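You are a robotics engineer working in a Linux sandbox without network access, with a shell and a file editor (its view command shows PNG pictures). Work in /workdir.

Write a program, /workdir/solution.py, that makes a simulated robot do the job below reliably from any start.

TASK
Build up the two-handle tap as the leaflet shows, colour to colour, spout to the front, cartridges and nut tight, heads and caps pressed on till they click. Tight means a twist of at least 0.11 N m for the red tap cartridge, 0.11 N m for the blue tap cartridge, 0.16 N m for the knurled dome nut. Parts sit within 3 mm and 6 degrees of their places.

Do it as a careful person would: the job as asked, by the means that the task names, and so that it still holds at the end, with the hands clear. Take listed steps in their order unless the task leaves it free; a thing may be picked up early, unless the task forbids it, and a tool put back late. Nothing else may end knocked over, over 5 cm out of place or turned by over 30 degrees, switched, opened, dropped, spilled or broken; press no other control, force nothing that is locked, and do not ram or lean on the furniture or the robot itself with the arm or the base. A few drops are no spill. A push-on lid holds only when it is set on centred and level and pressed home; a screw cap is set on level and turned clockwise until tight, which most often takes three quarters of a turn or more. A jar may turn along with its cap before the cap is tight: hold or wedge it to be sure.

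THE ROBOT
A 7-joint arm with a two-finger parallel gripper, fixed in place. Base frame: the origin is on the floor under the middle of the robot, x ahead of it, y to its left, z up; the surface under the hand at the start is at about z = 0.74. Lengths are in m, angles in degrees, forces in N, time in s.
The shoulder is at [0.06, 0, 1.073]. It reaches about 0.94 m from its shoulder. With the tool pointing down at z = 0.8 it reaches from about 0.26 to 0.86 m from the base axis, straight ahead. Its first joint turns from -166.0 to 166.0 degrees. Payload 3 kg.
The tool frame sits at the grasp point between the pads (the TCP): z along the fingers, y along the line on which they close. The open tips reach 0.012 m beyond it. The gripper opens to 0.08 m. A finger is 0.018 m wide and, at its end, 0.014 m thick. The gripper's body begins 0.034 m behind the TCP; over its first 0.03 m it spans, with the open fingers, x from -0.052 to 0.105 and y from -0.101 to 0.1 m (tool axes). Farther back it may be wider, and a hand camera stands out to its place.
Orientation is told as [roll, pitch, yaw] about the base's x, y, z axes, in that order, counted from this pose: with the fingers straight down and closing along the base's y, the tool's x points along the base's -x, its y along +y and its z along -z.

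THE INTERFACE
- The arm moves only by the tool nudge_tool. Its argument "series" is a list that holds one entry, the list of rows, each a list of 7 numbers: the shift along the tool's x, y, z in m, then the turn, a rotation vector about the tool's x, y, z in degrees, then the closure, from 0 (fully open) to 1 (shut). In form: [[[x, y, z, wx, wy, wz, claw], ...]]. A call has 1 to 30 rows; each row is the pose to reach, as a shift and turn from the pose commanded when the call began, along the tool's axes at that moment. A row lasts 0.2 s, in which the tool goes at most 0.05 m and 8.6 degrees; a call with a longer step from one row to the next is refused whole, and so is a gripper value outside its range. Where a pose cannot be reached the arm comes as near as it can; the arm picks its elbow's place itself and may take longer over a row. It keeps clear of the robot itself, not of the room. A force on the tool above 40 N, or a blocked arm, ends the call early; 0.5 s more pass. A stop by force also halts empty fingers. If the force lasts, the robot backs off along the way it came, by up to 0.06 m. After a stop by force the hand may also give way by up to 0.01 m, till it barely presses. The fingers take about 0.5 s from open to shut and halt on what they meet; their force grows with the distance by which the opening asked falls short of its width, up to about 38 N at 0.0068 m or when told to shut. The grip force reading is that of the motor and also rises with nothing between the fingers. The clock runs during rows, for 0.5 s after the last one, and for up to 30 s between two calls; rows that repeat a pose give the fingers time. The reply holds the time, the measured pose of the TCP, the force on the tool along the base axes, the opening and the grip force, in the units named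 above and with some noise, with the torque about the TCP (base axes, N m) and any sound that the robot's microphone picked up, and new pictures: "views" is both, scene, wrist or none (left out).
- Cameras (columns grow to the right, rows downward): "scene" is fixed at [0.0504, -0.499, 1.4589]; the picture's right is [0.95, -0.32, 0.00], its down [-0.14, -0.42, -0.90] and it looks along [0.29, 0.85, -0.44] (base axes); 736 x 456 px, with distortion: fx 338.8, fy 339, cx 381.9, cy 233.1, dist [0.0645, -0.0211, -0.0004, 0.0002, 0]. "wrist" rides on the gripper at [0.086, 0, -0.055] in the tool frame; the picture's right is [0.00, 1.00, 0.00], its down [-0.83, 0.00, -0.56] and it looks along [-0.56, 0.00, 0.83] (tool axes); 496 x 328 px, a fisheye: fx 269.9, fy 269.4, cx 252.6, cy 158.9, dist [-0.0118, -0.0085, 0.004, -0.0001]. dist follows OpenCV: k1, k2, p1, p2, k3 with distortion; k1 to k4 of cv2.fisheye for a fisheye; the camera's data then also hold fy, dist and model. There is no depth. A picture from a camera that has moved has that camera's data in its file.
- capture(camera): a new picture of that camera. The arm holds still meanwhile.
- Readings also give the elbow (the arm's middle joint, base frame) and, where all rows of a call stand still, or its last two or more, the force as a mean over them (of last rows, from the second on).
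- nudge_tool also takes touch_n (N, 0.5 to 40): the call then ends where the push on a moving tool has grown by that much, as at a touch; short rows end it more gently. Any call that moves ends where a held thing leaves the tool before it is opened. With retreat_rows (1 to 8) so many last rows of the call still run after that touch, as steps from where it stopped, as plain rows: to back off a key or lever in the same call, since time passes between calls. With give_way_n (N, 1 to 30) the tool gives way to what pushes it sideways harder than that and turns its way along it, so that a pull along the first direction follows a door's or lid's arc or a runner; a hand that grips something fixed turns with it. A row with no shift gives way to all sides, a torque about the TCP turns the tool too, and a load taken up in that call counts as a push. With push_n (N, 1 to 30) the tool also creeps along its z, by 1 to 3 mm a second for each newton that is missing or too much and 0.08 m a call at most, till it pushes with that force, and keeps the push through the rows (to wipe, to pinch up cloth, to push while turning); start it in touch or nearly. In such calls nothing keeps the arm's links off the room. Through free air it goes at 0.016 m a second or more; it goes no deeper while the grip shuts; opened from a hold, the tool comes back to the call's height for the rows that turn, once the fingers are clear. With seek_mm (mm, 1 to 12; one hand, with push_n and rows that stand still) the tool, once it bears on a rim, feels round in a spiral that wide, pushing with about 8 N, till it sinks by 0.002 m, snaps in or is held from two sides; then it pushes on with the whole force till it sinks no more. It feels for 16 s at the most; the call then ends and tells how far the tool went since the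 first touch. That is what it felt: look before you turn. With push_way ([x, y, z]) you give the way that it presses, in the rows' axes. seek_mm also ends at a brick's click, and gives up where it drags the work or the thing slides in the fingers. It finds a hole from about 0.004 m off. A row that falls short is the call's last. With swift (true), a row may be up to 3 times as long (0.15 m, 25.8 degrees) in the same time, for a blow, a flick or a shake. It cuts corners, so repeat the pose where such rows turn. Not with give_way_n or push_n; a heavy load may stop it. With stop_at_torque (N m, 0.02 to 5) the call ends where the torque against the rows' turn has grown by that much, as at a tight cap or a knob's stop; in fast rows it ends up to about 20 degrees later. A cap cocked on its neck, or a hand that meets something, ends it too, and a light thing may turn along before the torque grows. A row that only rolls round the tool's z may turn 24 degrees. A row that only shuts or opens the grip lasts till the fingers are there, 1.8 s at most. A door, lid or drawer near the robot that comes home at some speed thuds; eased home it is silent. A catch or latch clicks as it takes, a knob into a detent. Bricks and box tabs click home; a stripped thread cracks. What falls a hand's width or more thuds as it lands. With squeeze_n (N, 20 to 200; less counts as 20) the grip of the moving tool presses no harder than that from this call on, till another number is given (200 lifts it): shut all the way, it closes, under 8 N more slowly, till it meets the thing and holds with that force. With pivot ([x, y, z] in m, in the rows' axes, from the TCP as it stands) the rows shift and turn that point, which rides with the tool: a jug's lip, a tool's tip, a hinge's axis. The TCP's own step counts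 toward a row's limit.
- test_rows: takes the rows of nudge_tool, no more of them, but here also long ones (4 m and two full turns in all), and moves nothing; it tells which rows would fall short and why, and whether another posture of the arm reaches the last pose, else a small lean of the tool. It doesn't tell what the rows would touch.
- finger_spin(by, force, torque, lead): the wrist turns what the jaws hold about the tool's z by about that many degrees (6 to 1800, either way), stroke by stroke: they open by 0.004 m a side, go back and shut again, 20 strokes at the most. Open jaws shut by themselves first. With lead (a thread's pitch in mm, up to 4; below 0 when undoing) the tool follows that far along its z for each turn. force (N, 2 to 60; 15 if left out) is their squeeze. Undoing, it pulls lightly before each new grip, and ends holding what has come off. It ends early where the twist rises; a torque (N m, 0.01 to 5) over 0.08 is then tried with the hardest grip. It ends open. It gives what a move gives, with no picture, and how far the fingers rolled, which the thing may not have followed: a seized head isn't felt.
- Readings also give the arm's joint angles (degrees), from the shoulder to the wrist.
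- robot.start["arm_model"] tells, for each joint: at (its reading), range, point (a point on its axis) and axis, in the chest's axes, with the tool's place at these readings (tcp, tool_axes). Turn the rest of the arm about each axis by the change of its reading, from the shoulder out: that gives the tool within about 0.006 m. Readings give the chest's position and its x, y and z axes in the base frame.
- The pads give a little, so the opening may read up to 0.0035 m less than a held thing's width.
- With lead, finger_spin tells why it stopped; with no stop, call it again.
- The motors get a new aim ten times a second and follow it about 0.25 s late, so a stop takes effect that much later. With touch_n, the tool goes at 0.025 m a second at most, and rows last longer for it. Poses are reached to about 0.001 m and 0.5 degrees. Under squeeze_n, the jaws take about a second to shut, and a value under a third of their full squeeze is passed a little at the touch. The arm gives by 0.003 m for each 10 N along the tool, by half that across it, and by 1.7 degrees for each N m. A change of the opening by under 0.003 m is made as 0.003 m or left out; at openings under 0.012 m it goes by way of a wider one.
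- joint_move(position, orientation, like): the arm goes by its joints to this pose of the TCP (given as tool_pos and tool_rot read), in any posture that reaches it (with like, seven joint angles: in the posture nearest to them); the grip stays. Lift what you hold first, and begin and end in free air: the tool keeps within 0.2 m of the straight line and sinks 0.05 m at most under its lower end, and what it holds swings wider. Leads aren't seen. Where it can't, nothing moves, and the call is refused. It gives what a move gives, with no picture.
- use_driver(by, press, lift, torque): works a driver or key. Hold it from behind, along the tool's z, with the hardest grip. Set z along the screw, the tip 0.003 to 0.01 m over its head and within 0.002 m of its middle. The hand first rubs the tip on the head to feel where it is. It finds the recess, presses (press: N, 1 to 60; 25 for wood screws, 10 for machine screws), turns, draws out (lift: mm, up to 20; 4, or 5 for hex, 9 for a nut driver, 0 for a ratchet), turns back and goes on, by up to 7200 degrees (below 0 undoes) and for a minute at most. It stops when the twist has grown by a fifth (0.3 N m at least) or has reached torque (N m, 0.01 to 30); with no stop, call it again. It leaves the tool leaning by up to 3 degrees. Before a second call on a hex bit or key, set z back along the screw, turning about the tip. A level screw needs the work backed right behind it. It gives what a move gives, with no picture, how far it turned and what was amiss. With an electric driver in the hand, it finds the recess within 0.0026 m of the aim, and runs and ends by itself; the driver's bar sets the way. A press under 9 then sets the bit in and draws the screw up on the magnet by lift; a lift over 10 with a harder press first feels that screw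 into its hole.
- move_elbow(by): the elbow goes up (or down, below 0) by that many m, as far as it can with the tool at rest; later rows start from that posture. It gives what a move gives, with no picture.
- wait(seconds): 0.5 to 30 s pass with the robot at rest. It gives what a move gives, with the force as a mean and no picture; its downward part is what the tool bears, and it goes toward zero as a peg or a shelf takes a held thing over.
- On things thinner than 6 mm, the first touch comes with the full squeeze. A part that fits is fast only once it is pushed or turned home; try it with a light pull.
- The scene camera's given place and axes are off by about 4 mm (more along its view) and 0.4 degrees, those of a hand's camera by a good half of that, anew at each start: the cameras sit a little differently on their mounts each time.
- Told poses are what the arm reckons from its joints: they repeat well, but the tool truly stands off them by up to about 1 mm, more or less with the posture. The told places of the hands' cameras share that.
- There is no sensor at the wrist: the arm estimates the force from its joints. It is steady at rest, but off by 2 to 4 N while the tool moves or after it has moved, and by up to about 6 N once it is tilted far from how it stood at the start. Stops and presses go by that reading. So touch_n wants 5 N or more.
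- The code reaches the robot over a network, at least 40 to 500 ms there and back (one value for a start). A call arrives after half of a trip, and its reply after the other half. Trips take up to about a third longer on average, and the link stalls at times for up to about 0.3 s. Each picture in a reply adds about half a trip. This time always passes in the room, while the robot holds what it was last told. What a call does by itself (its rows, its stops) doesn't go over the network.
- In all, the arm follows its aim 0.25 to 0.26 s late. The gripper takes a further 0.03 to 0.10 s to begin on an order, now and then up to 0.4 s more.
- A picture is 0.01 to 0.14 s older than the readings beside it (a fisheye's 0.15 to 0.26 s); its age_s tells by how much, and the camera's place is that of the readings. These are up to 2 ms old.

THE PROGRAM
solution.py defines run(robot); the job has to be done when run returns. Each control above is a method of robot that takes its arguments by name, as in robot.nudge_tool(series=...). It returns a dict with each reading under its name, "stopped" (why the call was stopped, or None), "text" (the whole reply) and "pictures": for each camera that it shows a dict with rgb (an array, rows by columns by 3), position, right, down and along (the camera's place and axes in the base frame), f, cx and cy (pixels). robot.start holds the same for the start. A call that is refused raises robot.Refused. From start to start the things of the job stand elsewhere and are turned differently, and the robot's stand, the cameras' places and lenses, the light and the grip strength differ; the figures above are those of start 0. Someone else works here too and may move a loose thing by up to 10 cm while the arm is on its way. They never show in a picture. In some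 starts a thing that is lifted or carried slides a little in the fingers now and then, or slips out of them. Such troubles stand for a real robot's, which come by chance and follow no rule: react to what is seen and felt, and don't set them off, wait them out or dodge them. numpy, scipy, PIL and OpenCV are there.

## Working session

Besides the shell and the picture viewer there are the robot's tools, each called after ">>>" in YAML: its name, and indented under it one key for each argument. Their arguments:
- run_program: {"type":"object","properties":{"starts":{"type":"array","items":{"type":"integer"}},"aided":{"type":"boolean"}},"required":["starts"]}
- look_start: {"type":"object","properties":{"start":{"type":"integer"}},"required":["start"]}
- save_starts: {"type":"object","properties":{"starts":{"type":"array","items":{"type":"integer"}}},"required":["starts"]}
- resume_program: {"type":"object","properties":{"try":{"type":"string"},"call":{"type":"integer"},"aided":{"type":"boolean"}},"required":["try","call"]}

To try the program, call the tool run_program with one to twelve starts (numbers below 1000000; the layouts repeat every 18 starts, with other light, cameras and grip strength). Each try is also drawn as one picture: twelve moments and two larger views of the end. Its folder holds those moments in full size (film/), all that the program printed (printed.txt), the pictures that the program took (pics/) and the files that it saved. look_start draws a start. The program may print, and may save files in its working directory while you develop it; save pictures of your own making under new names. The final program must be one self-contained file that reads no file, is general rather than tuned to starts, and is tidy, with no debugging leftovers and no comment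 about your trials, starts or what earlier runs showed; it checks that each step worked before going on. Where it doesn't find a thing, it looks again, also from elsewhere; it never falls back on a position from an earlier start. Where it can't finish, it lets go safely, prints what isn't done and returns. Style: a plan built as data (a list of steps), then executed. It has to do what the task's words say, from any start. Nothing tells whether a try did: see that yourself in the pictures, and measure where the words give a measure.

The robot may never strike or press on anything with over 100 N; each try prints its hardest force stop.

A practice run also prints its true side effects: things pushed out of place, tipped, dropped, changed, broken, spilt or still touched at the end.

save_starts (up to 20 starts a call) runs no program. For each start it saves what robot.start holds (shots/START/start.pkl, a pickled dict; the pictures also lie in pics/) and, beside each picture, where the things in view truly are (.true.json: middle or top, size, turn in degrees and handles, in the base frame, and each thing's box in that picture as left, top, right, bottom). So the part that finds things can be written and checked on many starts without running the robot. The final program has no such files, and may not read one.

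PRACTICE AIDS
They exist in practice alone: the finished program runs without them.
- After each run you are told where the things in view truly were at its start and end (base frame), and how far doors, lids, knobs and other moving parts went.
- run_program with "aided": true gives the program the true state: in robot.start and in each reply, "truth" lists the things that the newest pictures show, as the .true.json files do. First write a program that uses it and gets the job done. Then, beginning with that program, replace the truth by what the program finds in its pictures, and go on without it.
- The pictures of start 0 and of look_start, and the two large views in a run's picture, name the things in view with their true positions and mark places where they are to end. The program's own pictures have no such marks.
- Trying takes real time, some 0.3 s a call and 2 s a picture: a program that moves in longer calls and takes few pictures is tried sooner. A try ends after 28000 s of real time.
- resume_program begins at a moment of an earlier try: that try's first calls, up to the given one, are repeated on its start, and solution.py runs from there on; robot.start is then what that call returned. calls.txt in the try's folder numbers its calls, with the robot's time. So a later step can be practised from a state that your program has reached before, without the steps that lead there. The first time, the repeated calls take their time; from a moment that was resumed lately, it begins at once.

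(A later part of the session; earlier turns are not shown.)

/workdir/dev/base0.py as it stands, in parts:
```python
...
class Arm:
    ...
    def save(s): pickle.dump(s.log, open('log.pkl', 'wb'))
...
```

>>> run_program:
  starts: [120,121,122,123,124,125,126,127,128,129,130,131]
  aided: false

```text
start 120: the program ran to its end; ended at 1560 s after 753 calls; force stops 0; side effects: none; picture: runs/053_start120/film.png
truly, at the start (base frame, m): base ring middle [0.219, 0.299, 0.744], turned 134.0 degrees; valve shroud middle [0.446, 0.531, 0.756], turned -173.0 degrees; base ring middle [0.362, 0.457, 0.744], turned -6.0 degrees; valve shroud middle [0.288, 0.256, 0.756], turned 179.0 degrees; glide ring middle [0.526, 0.051, 0.742], turned 136.0 degrees; glide ring middle [0.566, 0.001, 0.742], turned 44.0 degrees; swivel spout middle [0.725, -0.02, 0.768], turned 43.0 degrees; red tap cartridge middle [0.445, 0.388, 0.75], turned -126.0 degrees; red tap head middle [0.42, 0.11, 0.754], turned -153.0 degrees; red index cap middle [0.451, 0.246, 0.747], turned -70.0 degrees; blue tap cartridge middle [0.387, 0.346, 0.77], turned -74.0 degrees; blue tap head middle [0.351, 0.151, 0.754], turned 5.0 degrees; blue index cap middle [0.498, 0.195, 0.747], turned -49.0 degrees; knurled dome nut middle [0.55, 0.134, 0.752], turned 6.0 degrees; spout rest middle [0.732, -0.021, 0.763], turned -26.0 degrees
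truly, at the end (base frame, m): base ring middle [0.648, 0.166, 0.788], turned 50.0 degrees; valve shroud middle [0.648, 0.166, 0.808], turned 76.0 degrees; base ring middle [0.519, 0.293, 0.788], turned -57.0 degrees; valve shroud middle [0.52, 0.293, 0.808], turned 178.0 degrees; glide ring middle [0.583, 0.229, 0.832], turned 15.0 degrees; swivel spout middle [0.527, 0.173, 0.828], turned -45.0 degrees; red tap head middle [0.52, 0.293, 0.84], turned -112.0 degrees; red index cap middle [0.52, 0.293, 0.855], turned -29.0 degrees; blue tap head middle [0.647, 0.166, 0.84], turned -74.0 degrees; blue index cap middle [0.647, 0.166, 0.856], turned -49.0 degrees; knurled dome nut middle [0.583, 0.23, 0.846], turned 43.0 degrees; tap leaflet middle [0.71, 0.338, 0.873], turned -45.0 degrees; valve block middle [0.395, 0.318, 0.748], turned -74.0 degrees; spout rest middle [0.732, -0.021, 0.763], turned -26.0 degrees
The tap is built up.

start 121: the program ran to its end; ended at 1266 s after 705 calls; force stops 0; side effects: none; picture: runs/053_start121/film.png
truly, at the start (base frame, m): base ring middle [0.056, 0.489, 0.744], turned 86.0 degrees; valve shroud middle [0.126, 0.397, 0.756], turned -134.0 degrees; base ring middle [0.146, 0.499, 0.744], turned -15.0 degrees; valve shroud middle [0.094, 0.722, 0.756], turned -68.0 degrees; glide ring middle [0.493, 0.358, 0.742], turned 100.0 degrees; glide ring middle [0.416, 0.439, 0.742], turned 136.0 degrees; swivel spout middle [0.575, 0.478, 0.77], turned 25.0 degrees; red tap cartridge middle [0.175, 0.58, 0.75], turned 81.0 degrees; red tap head middle [0.337, 0.401, 0.754], turned -179.0 degrees; red index cap middle [0.265, 0.49, 0.747], turned 22.0 degrees; blue tap cartridge middle [0.08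, 0.59, 0.77], turned 0.0 degrees; blue tap head middle [0.231, 0.405, 0.754], turned 36.0 degrees; blue index cap middle [0.356, 0.479, 0.747], turned 9.0 degrees; knurled dome nut middle [0.496, 0.48, 0.752], turned -5.0 degrees; vent tube middle [-0.057, 0.542, 0.784], turned 0.0 degrees; green teat cover middle [-0.05, 0.37, 0.762], turned 0.0 degrees
truly, at the end (base frame, m): base ring middle [0.44, 0.576, 0.788], turned -64.0 degrees; valve shroud middle [0.26, 0.575, 0.808], turned -113.0 degrees; base ring middle [0.26, 0.575, 0.788], turned 25.0 degrees; valve shroud middle [0.439, 0.575, 0.808], turned 11.0 degrees; swivel spout middle [0.35, 0.495, 0.828], turned 0.0 degrees; red tap head middle [0.26, 0.575, 0.84], turned -166.0 degrees; red index cap middle [0.26, 0.575, 0.855], turned 91.0 degrees; blue tap head middle [0.44, 0.575, 0.84], turned -74.0 degrees; blue index cap middle [0.44, 0.575, 0.855], turned -1.0 degrees; knurled dome nut middle [0.35, 0.575, 0.846], turned -47.0 degrees; tap leaflet middle [0.35, 0.739, 0.873], turned 0.0 degrees; valve block middle [0.111, 0.59, 0.748], turned 1.0 degrees; spout rest middle [0.584, 0.5, 0.763], turned -13.0 degrees; vent tube middle [-0.057, 0.542, 0.784], turned 0.0 degrees
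The tap is built up.

start 122: the program ran to its end; ended at 1599 s after 839 calls; force stops 0; side effects: none; picture: runs/053_start122/film.png
truly, at the start (base frame, m): base ring middle [0.435, 0.408, 0.744], turned -45.0 degrees; valve shroud middle [0.416, 0.322, 0.756], turned -60.0 degrees; base ring middle [0.53, 0.602, 0.744], turned 28.0 degrees; valve shroud middle [0.278, 0.385, 0.756], turned -172.0 degrees; glide ring middle [0.903, 0.111, 0.742], turned 131.0 degrees; glide ring middle [0.678, 0.116, 0.742], turned -61.0 degrees; swivel spout middle [0.694, 0.096, 0.755], turned -126.0 degrees; red tap cartridge middle [0.535, 0.438, 0.75], turned -134.0 degrees; red tap head middle [0.522, 0.159, 0.754], turned 19.0 degrees; red index cap middle [0.517, 0.288, 0.747], turned -57.0 degrees; blue tap cartridge middle [0.445, 0.532, 0.77], turned -36.0 degrees; blue tap head middle [0.461, 0.243, 0.754], turned -35.0 degrees; blue index cap middle [0.59, 0.243, 0.747], turned 33.0 degrees; knurled dome nut middle [0.628, 0.146, 0.752], turned -86.0 degrees
truly, at the end (base frame, m): base ring middle [0.591, 0.365, 0.788], turned -35.0 degrees; valve shroud middle [0.59, 0.364, 0.808], turned -61.0 degrees; base ring middle [0.719, 0.237, 0.788], turned 48.0 degrees; valve shroud middle [0.717, 0.236, 0.808], turned 168.0 degrees; glide ring middle [0.654, 0.301, 0.832], turned 15.0 degrees; swivel spout middle [0.597, 0.244, 0.828], turned -45.0 degrees; red tap head middle [0.591, 0.364, 0.84], turned 48.0 degrees; red index cap middle [0.591, 0.364, 0.855], turned 3.0 degrees; blue tap head middle [0.718, 0.237, 0.84], turned -87.0 degrees; blue index cap middle [0.718, 0.237, 0.855], turned 73.0 degrees; knurled dome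 nut middle [0.654, 0.3, 0.846], turned -137.0 degrees; tap leaflet middle [0.77, 0.416, 0.873], turned -45.0 degrees; valve block middle [0.47, 0.515, 0.748], turned -36.0 degrees; spout rest middle [0.763, 0.07, 0.763], turned -45.0 degrees
The tap is built up.

start 123: the program ran to its end; ended at 1712 s after 1031 calls; force stops 0; side effects: none; picture: runs/053_start123/film.png
truly, at the start (base frame, m): base ring middle [0.63, 0.582, 0.744], turned 49.0 degrees; valve shroud middle [0.364, 0.394, 0.756], turned 162.0 degrees; base ring middle [0.484, 0.352, 0.744], turned -57.0 degrees; valve shroud middle [0.56, 0.613, 0.756], turned 10.0 degrees; glide ring middle [0.405, 0.305, 0.742], turned 179.0 degrees; glide ring middle [0.749, 0.119, 0.742], turned 52.0 degrees; swivel spout middle [0.818, 0.013, 0.771], turned -165.0 degrees; red tap cartridge middle [0.594, 0.419, 0.75], turned 175.0 degrees; red tap head middle [0.688, 0.174, 0.754], turned 96.0 degrees; red index cap middle [0.532, 0.259, 0.747], turned -43.0 degrees; blue tap cartridge middle [0.542, 0.503, 0.77], turned -45.0 degrees; blue tap head middle [0.571, 0.141, 0.754], turned -80.0 degrees; blue index cap middle [0.582, 0.267, 0.747], turned -32.0 degrees; knurled dome nut middle [0.643, 0.112, 0.752], turned 6.0 degrees
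truly, at the end (base frame, m): base ring middle [0.789, 0.237, 0.788], turned 110.0 degrees; valve shroud middle [0.788, 0.237, 0.808], turned 121.0 degrees; base ring middle [0.661, 0.365, 0.788], turned -17.0 degrees; valve shroud middle [0.661, 0.364, 0.808], turned -71.0 degrees; glide ring middle [0.725, 0.301, 0.832], turned 26.0 degrees; swivel spout middle [0.668, 0.243, 0.828], turned -45.0 degrees; red tap head middle [0.661, 0.364, 0.84], turned 108.0 degrees; red index cap middle [0.661, 0.364, 0.855], turned 6.0 degrees; blue tap head middle [0.788, 0.237, 0.84], turned -122.0 degrees; blue index cap middle [0.789, 0.237, 0.855], turned 14.0 degrees; knurled dome nut middle [0.725, 0.301, 0.846], turned -34.0 degrees; valve block middle [0.563, 0.482, 0.748], turned -45.0 degrees; green teat cover middle [0.297, 0.438, 0.762], turned -45.0 degrees
Setback: the fingers met something over the red cartridge.
Setback: the red cartridge slipped out or met something on its way.
Setback: the fingers missed the blue cap.
Setback: the blue head does not go onto its place.
The tap is built up.

start 124: the program ran to its end; ended at 1314 s after 725 calls; force stops 0; side effects: none; picture: runs/053_start124/film.png
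truly, at the start (base frame, m): base ring middle [0.333, -0.067, 0.744], turned -106.0 degrees; valve shroud middle [0.382, -0.283, 0.756], turned 92.0 degrees; base ring middle [0.667, 0.046, 0.744], turned -94.0 degrees; valve shroud middle [0.381, 0.05, 0.756], turned -94.0 degrees; glide ring middle [0.446, -0.615, 0.742], turned -98.0 degrees; glide ring middle [0.302, -0.378, 0.742], turned 52.0 degrees; swivel spout middle [0.48, -0.5, 0.767], turned -180.0 degrees; red tap cartridge middle [0.496, -0.055, 0.77], turned -114.0 degrees; red tap head middle [0.304, -0.254, 0.754], turned -99.0 degrees; red index cap middle [0.379, -0.171, 0.747], turned -174.0 degrees; blue tap cartridge middle [0.52, 0.0, 0.77], turned -114.0 degrees; blue tap head middle [0.305, -0.183, 0.754], turned -121.0 degrees; blue index cap middle [0.444, -0.171, 0.747], turned -79.0 degrees; knurled dome nut middle [0.376, -0.385, 0.752], turned 141.0 degrees; spout rest middle [0.467, -0.482, 0.763], turned -97.0 degrees
truly, at the end (base frame, m): base ring middle [0.525, -0.34, 0.788], turned -156.0 degrees; valve shroud middle [0.525, -0.16, 0.808], turned 141.0 degrees; base ring middle [0.525, -0.161, 0.788], turned -4.0 degrees; valve shroud middle [0.525, -0.34, 0.808], turned 160.0 degrees; glide ring middle [0.526, -0.25, 0.832], turned -61.0 degrees; swivel spout middle [0.445, -0.25, 0.828], turned -90.0 degrees; red tap head middle [0.525, -0.16, 0.84], turned -38.0 degrees; red index cap middle [0.525, -0.16, 0.855], turned -102.0 degrees; blue tap head middle [0.525, -0.34, 0.84], turned 179.0 degrees; blue index cap middle [0.525, -0.34, 0.856], turned -129.0 degrees; knurled dome nut middle [0.525, -0.25, 0.846], turned -172.0 degrees; tap leaflet middle [0.698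, -0.254, 0.873], turned -91.0 degrees; valve block middle [0.508, -0.028, 0.748], turned -114.0 degrees; spout rest middle [0.467, -0.482, 0.763], turned -97.0 degrees
The tap is built up.

start 125: the program ran to its end; ended at 2095 s after 1130 calls; force stops 0; side effects: none; picture: runs/053_start125/film.png
truly, at the start (base frame, m): base ring middle [0.124, 0.488, 0.744], turned -61.0 degrees; valve shroud middle [0.025, 0.512, 0.756], turned 74.0 degrees; base ring middle [0.05, 0.797, 0.744], turned -115.0 degrees; valve shroud middle [0.146, 0.567, 0.756], turned 127.0 degrees; glide ring middle [0.457, 0.569, 0.742], turned 84.0 degrees; glide ring middle [0.469, 0.491, 0.742], turned 145.0 degrees; swivel spout middle [0.597, 0.611, 0.775], turned -65.0 degrees; red tap cartridge middle [0.186, 0.678, 0.75], turned 85.0 degrees; red tap head middle [0.327, 0.481, 0.754], turned 13.0 degrees; red index cap middle [0.235, 0.525, 0.747], turned -19.0 degrees; blue tap cartridge middle [0.08, 0.69, 0.77], turned 0.0 degrees; blue tap head middle [0.229, 0.462, 0.754], turned 62.0 degrees; blue index cap middle [0.276, 0.585, 0.747], turned -3.0 degrees; knurled dome nut middle [0.362, 0.57, 0.752], turned 54.0 degrees; vent tube middle [-0.057, 0.642, 0.784], turned 0.0 degrees; green teat cover middle [-0.05, 0.47, 0.762], turned 0.0 degrees
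truly, at the end (base frame, m): base ring middle [0.26, 0.675, 0.788], turned -50.0 degrees; valve shroud middle [0.439, 0.676, 0.808], turned -26.0 degrees; base ring middle [0.439, 0.676, 0.788], turned 67.0 degrees; valve shroud middle [0.26, 0.675, 0.808], turned 145.0 degrees; swivel spout middle [0.35, 0.595, 0.828], turned 0.0 degrees; red tap head middle [0.26, 0.675, 0.84], turned 21.0 degrees; red index cap middle [0.26, 0.675, 0.855], turned 42.0 degrees; blue tap head middle [0.44, 0.675, 0.84], turned 51.0 degrees; blue index cap middle [0.44, 0.676, 0.856], turned -84.0 degrees; knurled dome nut middle [0.35, 0.675, 0.846], turned 63.0 degrees; valve block middle [0.11, 0.69, 0.748], turned 0.0 degrees; green teat cover middle [-0.05, 0.47, 0.762], turned 0.0 degrees; yellow teat cover middle [-0.05, 0.55, 0.762], turned 0.0 degrees
Setback: the red cartridge slipped out or met something on its way.
Setback: the glide ring slipped out or met something on its way.
The tap is built up.

start 126: the program ran to its end; ended at 1374 s after 784 calls; force stops 0; side effects: none; picture: runs/053_start126/film.png
truly, at the start (base frame, m): base ring middle [0.293, 0.201, 0.744], turned -57.0 degrees; valve shroud middle [0.327, 0.34, 0.756], turned -67.0 degrees; base ring middle [0.243, 0.266, 0.744], turned 96.0 degrees; valve shroud middle [0.418, 0.266, 0.756], turned -172.0 degrees; glide ring middle [0.578, -0.02, 0.742], turned -141.0 degrees; glide ring middle [0.563, 0.048, 0.742], turned -69.0 degrees; swivel spout middle [0.861, -0.102, 0.755], turned 70.0 degrees; red tap cartridge middle [0.481, 0.354, 0.77], turned -45.0 degrees; red tap head middle [0.502, 0.0, 0.754], turned -24.0 degrees; red index cap middle [0.489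, 0.189, 0.747], turned -21.0 degrees; blue tap cartridge middle [0.438, 0.396, 0.77], turned -45.0 degrees; blue tap head middle [0.407, 0.152, 0.754], turned -53.0 degrees; blue index cap middle [0.502, 0.122, 0.747], turned -17.0 degrees; knurled dome nut middle [0.707, 0.014, 0.752], turned -36.0 degrees
truly, at the end (base frame, m): base ring middle [0.556, 0.258, 0.788], turned -55.0 degrees; valve shroud middle [0.681, 0.131, 0.808], turned -131.0 degrees; base ring middle [0.683, 0.131, 0.788], turned 8.0 degrees; valve shroud middle [0.555, 0.258, 0.808], turned -149.0 degrees; glide ring middle [0.619, 0.195, 0.832], turned -163.0 degrees; swivel spout middle [0.562, 0.138, 0.828], turned -45.0 degrees; red tap head middle [0.555, 0.258, 0.84], turned 14.0 degrees; red index cap middle [0.555, 0.258, 0.855], turned 30.0 degrees; blue tap head middle [0.682, 0.131, 0.84], turned -126.0 degrees; blue index cap middle [0.683, 0.131, 0.855], turned -37.0 degrees; knurled dome nut middle [0.619, 0.194, 0.846], turned 47.0 degrees; tap leaflet middle [0.72, 0.327, 0.873], turned -46.0 degrees; valve block middle [0.46, 0.375, 0.748], turned -45.0 degrees; spout rest middle [0.767, -0.035, 0.763], turned -42.0 degrees
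Setback: the shroud is not where it was.
The tap is built up.

start 127: the program ran to its end; ended at 1404 s after 691 calls; force stops 0; side effects: none; picture: runs/053_start127/film.png
truly, at the start (base frame, m): base ring middle [0.228, 0.499, 0.744], turned 1.0 degrees; valve shroud middle [0.222, 0.399, 0.756], turned 61.0 degrees; base ring middle [0.05, 0.739, 0.744], turned -108.0 degrees; valve shroud middle [0.09, 0.546, 0.756], turned 175.0 degrees; glide ring middle [0.584, 0.437, 0.742], turned -93.0 degrees; glide ring middle [0.375, 0.543, 0.742], turned -93.0 degrees; swivel spout middle [0.685, 0.555, 0.794], turned -18.0 degrees; red tap cartridge middle [0.191, 0.617, 0.77], turned -4.0 degrees; red tap head middle [0.457, 0.419, 0.754], turned -39.0 degrees; red index cap middle [0.294, 0.546, 0.747], turned -22.0 degrees; blue tap cartridge middle [0.132, 0.621, 0.77], turned -4.0 degrees; blue tap head middle [0.312, 0.437, 0.754], turned -8.0 degrees; blue index cap middle [0.491, 0.542, 0.747], turned -2.0 degrees; knurled dome nut middle [0.594, 0.512, 0.752], turned 97.0 degrees; green teat cover middle [0.0, 0.42, 0.762], turned 0.0 degrees; yellow teat cover middle [0.0, 0.5, 0.762], turned 0.0 degrees
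truly, at the end (base frame, m): base ring middle [0.311, 0.625, 0.788], turned 31.0 degrees; valve shroud middle [0.31, 0.626, 0.808], turned 91.0 degrees; base ring middle [0.49, 0.626, 0.788], turned -145.0 degrees; valve shroud middle [0.49, 0.625, 0.808], turned 82.0 degrees; glide ring middle [0.4, 0.625, 0.832], turned -150.0 degrees; swivel spout middle [0.4, 0.545, 0.828], turned 0.0 degrees; red tap head middle [0.31, 0.625, 0.84], turned -9.0 degrees; red index cap middle [0.31, 0.625, 0.856], turned 48.0 degrees; blue tap head middle [0.49, 0.625, 0.84], turned -58.0 degrees; blue index cap middle [0.49, 0.625, 0.855], turned -2.0 degrees; knurled dome nut middle [0.4, 0.625, 0.846], turned 159.0 degrees; valve block middle [0.162, 0.619, 0.748], turned -4.0 degrees; green teat cover middle [0.0, 0.42, 0.762], turned 0.0 degrees; tap leaflet middle [0.4, 0.785, 0.873], turned -1.0 degrees; yellow teat cover middle [0.0, 0.5, 0.762], turned 0.0 degrees; vent tube middle [-0.007, 0.592, 0.784], turned 0.0 degrees
The tap is built up.

start 128: the program ran to its end; ended at 1746 s after 1044 calls; force stops 0; side effects: none; picture: runs/053_start128/film.png
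truly, at the start (base frame, m): base ring middle [0.024, 0.403, 0.744], turned -63.0 degrees; valve shroud middle [0.062, 0.485, 0.756], turned -15.0 degrees; base ring middle [0.068, 0.587, 0.744], turned -74.0 degrees; valve shroud middle [-0.013, 0.553, 0.756], turned 121.0 degrees; glide ring middle [0.415, 0.448, 0.742], turned -93.0 degrees; glide ring middle [0.242, 0.501, 0.742], turned 89.0 degrees; swivel spout middle [0.599, 0.603, 0.775], turned 25.0 degrees; red tap cartridge middle [0.144, 0.633, 0.75], turned 62.0 degrees; red tap head middle [0.272, 0.43, 0.754], turned -24.0 degrees; red index cap middle [0.158, 0.53, 0.747], turned 22.0 degrees; blue tap cartridge middle [-0.011, 0.665, 0.77], turned 5.0 degrees; blue tap head middle [0.132, 0.404, 0.754], turned 34.0 degrees; blue index cap middle [0.298, 0.49, 0.747], turned 16.0 degrees; knurled dome nut middle [0.473, 0.514, 0.752], turned -17.0 degrees; tap leaflet middle [0.313, 0.785, 0.873], turned 0.0 degrees
truly, at the end (base frame, m): base ring middle [0.211, 0.625, 0.788], turned -68.0 degrees; valve shroud middle [0.21, 0.626, 0.808], turned -75.0 degrees; base ring middle [0.391, 0.625, 0.788], turned -164.0 degrees; valve shroud middle [0.391, 0.626, 0.808], turned 62.0 degrees; glide ring middle [0.3, 0.625, 0.832], turned 30.0 degrees; swivel spout middle [0.3, 0.545, 0.828], turned 0.0 degrees; red tap head middle [0.21, 0.625, 0.84], turned -14.0 degrees; red index cap middle [0.21, 0.625, 0.855], turned 32.0 degrees; blue tap head middle [0.39, 0.625, 0.84], turned 8.0 degrees; blue index cap middle [0.39, 0.625, 0.855], turned 36.0 degrees; knurled dome nut middle [0.3, 0.625, 0.846], turned -51.0 degrees; tap leaflet middle [0.313, 0.785, 0.873], turned 0.0 degrees; valve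 block middle [0.018, 0.667, 0.748], turned 5.0 degrees
Setback: the blue cartridge slipped out.
Setback: the fingers met something over the red cartridge.
Setback: the spout does not go onto its place.
The tap is built up.

start 129: the program ran to its end; ended at 1305 s after 732 calls; force stops 0; side effects: none; picture: runs/053_start129/film.png
truly, at the start (base frame, m): base ring middle [0.379, 0.54, 0.744], turned 1.0 degrees; valve shroud middle [0.185, 0.508, 0.756], turned -49.0 degrees; base ring middle [0.213, 0.597, 0.744], turned -166.0 degrees; valve shroud middle [0.283, 0.516, 0.756], turned 123.0 degrees; glide ring middle [0.532, 0.372, 0.742], turned 162.0 degrees; glide ring middle [0.58, 0.283, 0.742], turned -115.0 degrees; swivel spout middle [0.783, 0.308, 0.794], turned -46.0 degrees; red tap cartridge middle [0.39, 0.641, 0.77], turned -47.0 degrees; red tap head middle [0.357, 0.341, 0.754], turned -34.0 degrees; red index cap middle [0.41, 0.451, 0.747], turned -97.0 degrees; blue tap cartridge middle [0.349, 0.685, 0.77], turned -47.0 degrees; blue tap head middle [0.309, 0.434, 0.754], turned -49.0 degrees; blue index cap middle [0.384, 0.41, 0.747], turned 53.0 degrees; knurled dome nut middle [0.684, 0.324, 0.752], turned -25.0 degrees; green teat cover middle [0.12, 0.615, 0.762], turned -45.0 degrees; yellow teat cover middle [0.177, 0.672, 0.762], turned -45.0 degrees
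truly, at the end (base frame, m): base ring middle [0.485, 0.542, 0.788], turned 41.0 degrees; valve shroud middle [0.612, 0.414, 0.808], turned -79.0 degrees; base ring middle [0.612, 0.414, 0.788], turned 155.0 degrees; valve shroud middle [0.484, 0.541, 0.808], turned 102.0 degrees; glide ring middle [0.548, 0.477, 0.832], turned 164.0 degrees; glide ring middle [0.549, 0.477, 0.787], turned -98.0 degrees; swivel spout middle [0.491, 0.42, 0.828], turned -45.0 degrees; red tap head middle [0.485, 0.541, 0.84], turned -4.0 degrees; red index cap middle [0.485, 0.541, 0.855], turned -92.0 degrees; blue tap head middle [0.612, 0.414, 0.84], turned -114.0 degrees; blue index cap middle [0.612, 0.414, 0.855], turned 28.0 degrees; knurled dome nut middle [0.548, 0.477, 0.846], turned -67.0 degrees; tap leaflet middle [0.654, 0.602, 0.873], turned -44.0 degrees
Setback: the fingers missed the glide ring.
The tap is built up.

start 130: the program ran to its end; ended at 1144 s after 632 calls; force stops 0; side effects: none; picture: runs/053_start130/film.png
truly, at the start (base frame, m): base ring middle [0.472, 0.382, 0.744], turned 100.0 degrees; valve shroud middle [0.11, 0.676, 0.756], turned -65.0 degrees; base ring middle [0.091, 0.417, 0.744], turned 155.0 degrees; valve shroud middle [0.103, 0.32, 0.756], turned -157.0 degrees; glide ring middle [0.224, 0.351, 0.742], turned -137.0 degrees; glide ring middle [0.566, 0.292, 0.742], turned -83.0 degrees; swivel spout middle [0.65, 0.424, 0.794], turned -2.0 degrees; red tap cartridge middle [0.148, 0.517, 0.77], turned -9.0 degrees; red tap head middle [0.384, 0.352, 0.754], turned 30.0 degrees; red index cap middle [0.232, 0.444, 0.747], turned 16.0 degrees; blue tap cartridge middle [0.089, 0.527, 0.77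], turned -9.0 degrees; blue tap head middle [0.295, 0.321, 0.754], turned 5.0 degrees; blue index cap middle [0.356, 0.442, 0.747], turned 17.0 degrees; knurled dome nut middle [0.564, 0.414, 0.752], turned -127.0 degrees; tap leaflet middle [0.434, 0.685, 0.873], turned -2.0 degrees; valve block middle [0.119, 0.522, 0.748], turned -9.0 degrees
truly, at the end (base frame, m): base ring middle [0.31, 0.526, 0.788], turned 163.0 degrees; valve shroud middle [0.309, 0.525, 0.808], turned -135.0 degrees; base ring middle [0.489, 0.525, 0.788], turned 65.0 degrees; valve shroud middle [0.49, 0.525, 0.808], turned 123.0 degrees; glide ring middle [0.4, 0.525, 0.832], turned 149.0 degrees; swivel spout middle [0.4, 0.445, 0.828], turned 0.0 degrees; red tap head middle [0.31, 0.525, 0.84], turned 48.0 degrees; red index cap middle [0.31, 0.525, 0.855], turned 16.0 degrees; blue tap head middle [0.49, 0.525, 0.84], turned 44.0 degrees; blue index cap middle [0.49, 0.525, 0.855], turned -43.0 degrees; knurled dome nut middle [0.4, 0.525, 0.846], turned -138.0 degrees; tap leaflet middle [0.434, 0.685, 0.873], turned -2.0 degrees; valve block middle [0.119, 0.522, 0.748], turned -9.0 degrees; vent tube middle [-0.007, 0.492, 0.784], turned 0.0 degrees
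The tap is built up.

start 131: the program ran to its end; ended at 1716 s after 930 calls; force stops 0; side effects: none; picture: runs/053_start131/film.png
truly, at the start (base frame, m): base ring middle [0.323, 0.216, 0.744], turned 33.0 degrees; valve shroud middle [0.321, 0.379, 0.756], turned 77.0 degrees; base ring middle [0.505, 0.202, 0.744], turned 140.0 degrees; valve shroud middle [0.242, 0.298, 0.756], turned -73.0 degrees; glide ring middle [0.513, 0.046, 0.742], turned -17.0 degrees; glide ring middle [0.557, -0.007, 0.742], turned 96.0 degrees; swivel spout middle [0.679, -0.058, 0.794], turned -29.0 degrees; red tap cartridge middle [0.49, 0.35, 0.75], turned 38.0 degrees; red tap head middle [0.437, 0.067, 0.754], turned -49.0 degrees; red index cap middle [0.413, 0.276, 0.747], turned 60.0 degrees; blue tap cartridge middle [0.403, 0.431, 0.77], turned -45.0 degrees; blue tap head middle [0.406, 0.129, 0.754], turned -53.0 degrees; blue index cap middle [0.395, 0.202, 0.747], turned -88.0 degrees; knurled dome nut middle [0.619, 0.075, 0.752], turned -45.0 degrees; vent tube middle [0.272, 0.494, 0.784], turned -45.0 degrees; vent tube middle [0.226, 0.541, 0.784], turned -45.0 degrees
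truly, at the end (base frame, m): base ring middle [0.647, 0.166, 0.788], turned -7.0 degrees; valve shroud middle [0.52, 0.294, 0.808], turned 36.0 degrees; base ring middle [0.52, 0.294, 0.788], turned -180.0 degrees; valve shroud middle [0.647, 0.166, 0.808], turned -152.0 degrees; glide ring middle [0.584, 0.23, 0.832], turned -127.0 degrees; glide ring middle [0.584, 0.23, 0.787], turned 145.0 degrees; swivel spout middle [0.526, 0.173, 0.828], turned -45.0 degrees; red tap head middle [0.52, 0.293, 0.84], turned -65.0 degrees; red index cap middle [0.52, 0.293, 0.855], turned 80.0 degrees; blue tap head middle [0.647, 0.166, 0.84], turned -79.0 degrees; blue index cap middle [0.647, 0.166, 0.855], turned -23.0 degrees; knurled dome nut middle [0.583, 0.23, 0.846], turned -35.0 degrees; tap leaflet middle [0.698, 0.349, 0.873], turned -47.0 degrees; valve block middle [0.424, 0.41, 0.748], turned -45.0 degrees; spout rest middle [0.68, -0.052, 0.763], turned -29.0 degrees
Setback: the blue cartridge slipped out or met something on its way.
Setback: the hand could not rise or lost its load.
The tap is built up.
```

```bash
cd /workdir; cmp solution.py old/solution_053.py && cmp solution.py runs/053_start131/solution.py && echo same; python - <<'E'
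from PIL import Image, ImageDraw
m=Image.new('RGB',(4*480,3*300))
for i,s in enumerate(range(120,132)):
    a=Image.open(f'runs/053_start{s}/film.png').crop((640,600,1280,1000)).resize((480,300))
    ImageDraw.Draw(a).text((4,4),str(s),fill='white'); m.paste(a,(i%4*480,i//4*300))
m.save('dev/m.png')
E
for s in 121 125; do ls runs/053_start$s/pics/*_wrist.png | tail -16 | xargs -n1 basename | tr '\n' ' '; echo; done
```

```text
same
506_wrist.png 509_wrist.png 526_wrist.png 540_wrist.png 543_wrist.png 557_wrist.png 562_wrist.png 565_wrist.png 651_wrist.png 654_wrist.png 680_wrist.png 683_wrist.png 709_wrist.png 712_wrist.png 734_wrist.png 737_wrist.png 
793_wrist.png 866_wrist.png 870_wrist.png 874_wrist.png 878_wrist.png 937_wrist.png 940_wrist.png 955_wrist.png 959_wrist.png 963_wrist.png 967_wrist.png 973_wrist.png 976_wrist.png 989_wrist.png 994_wrist.png 997_wrist.png 
```

View /workdir/dev/m.png

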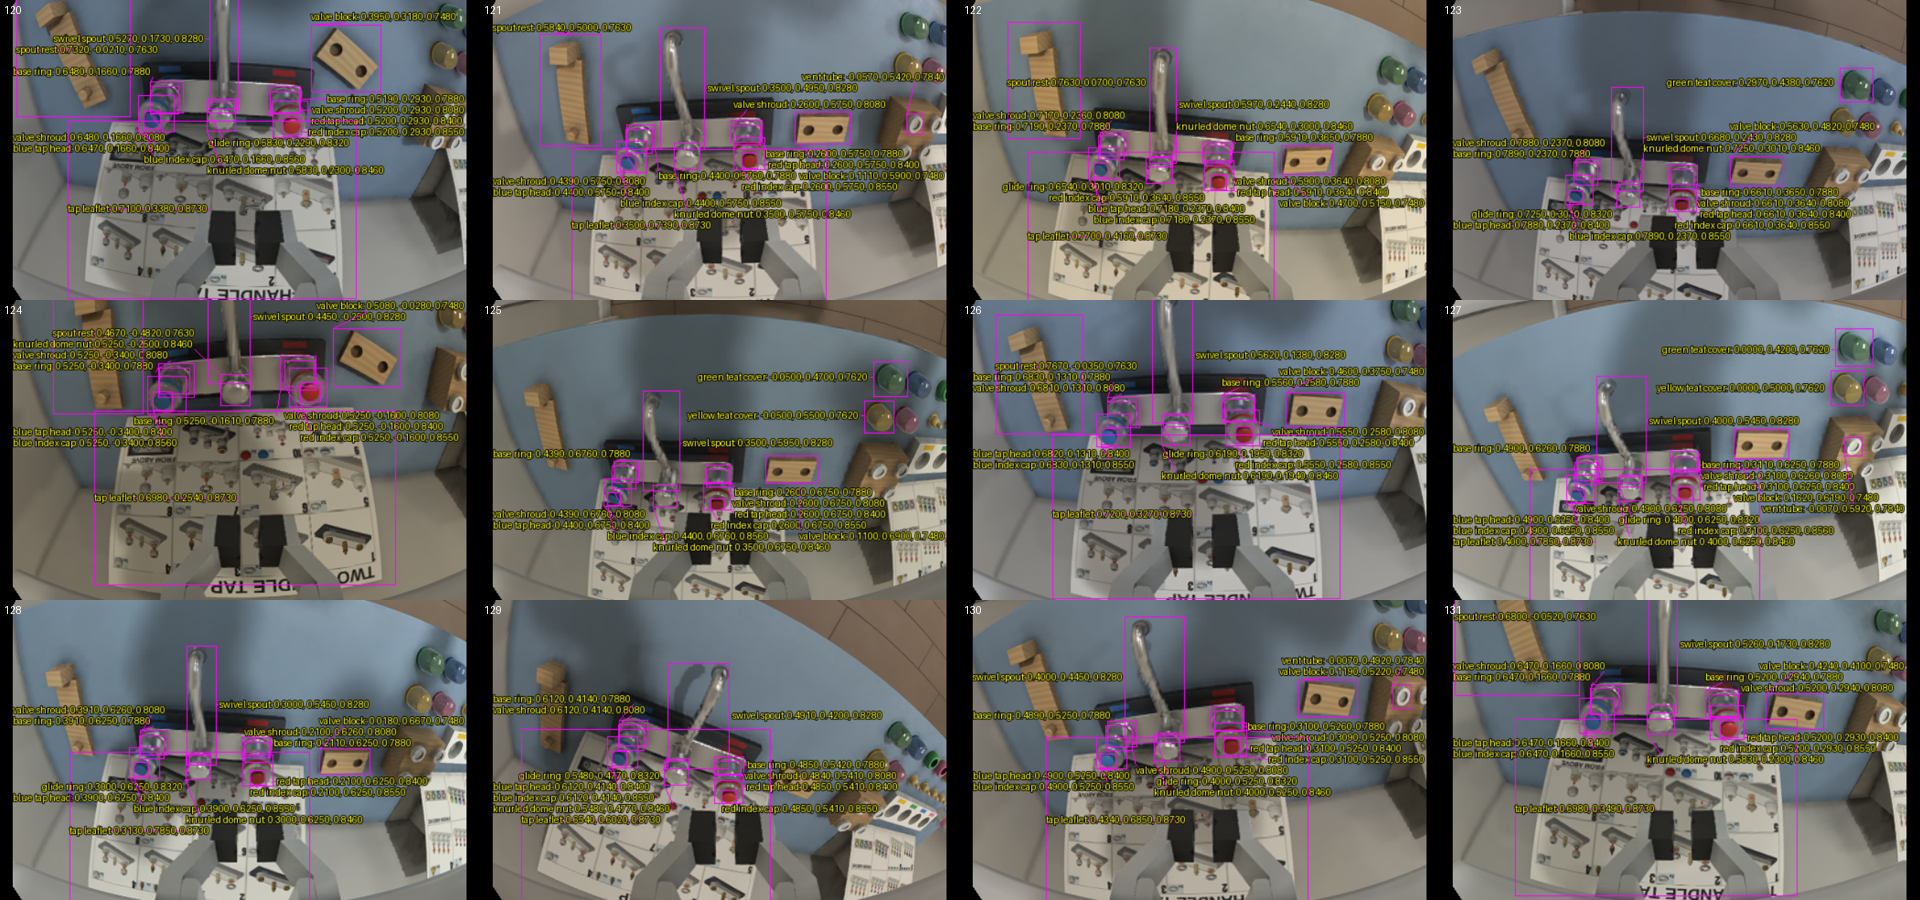

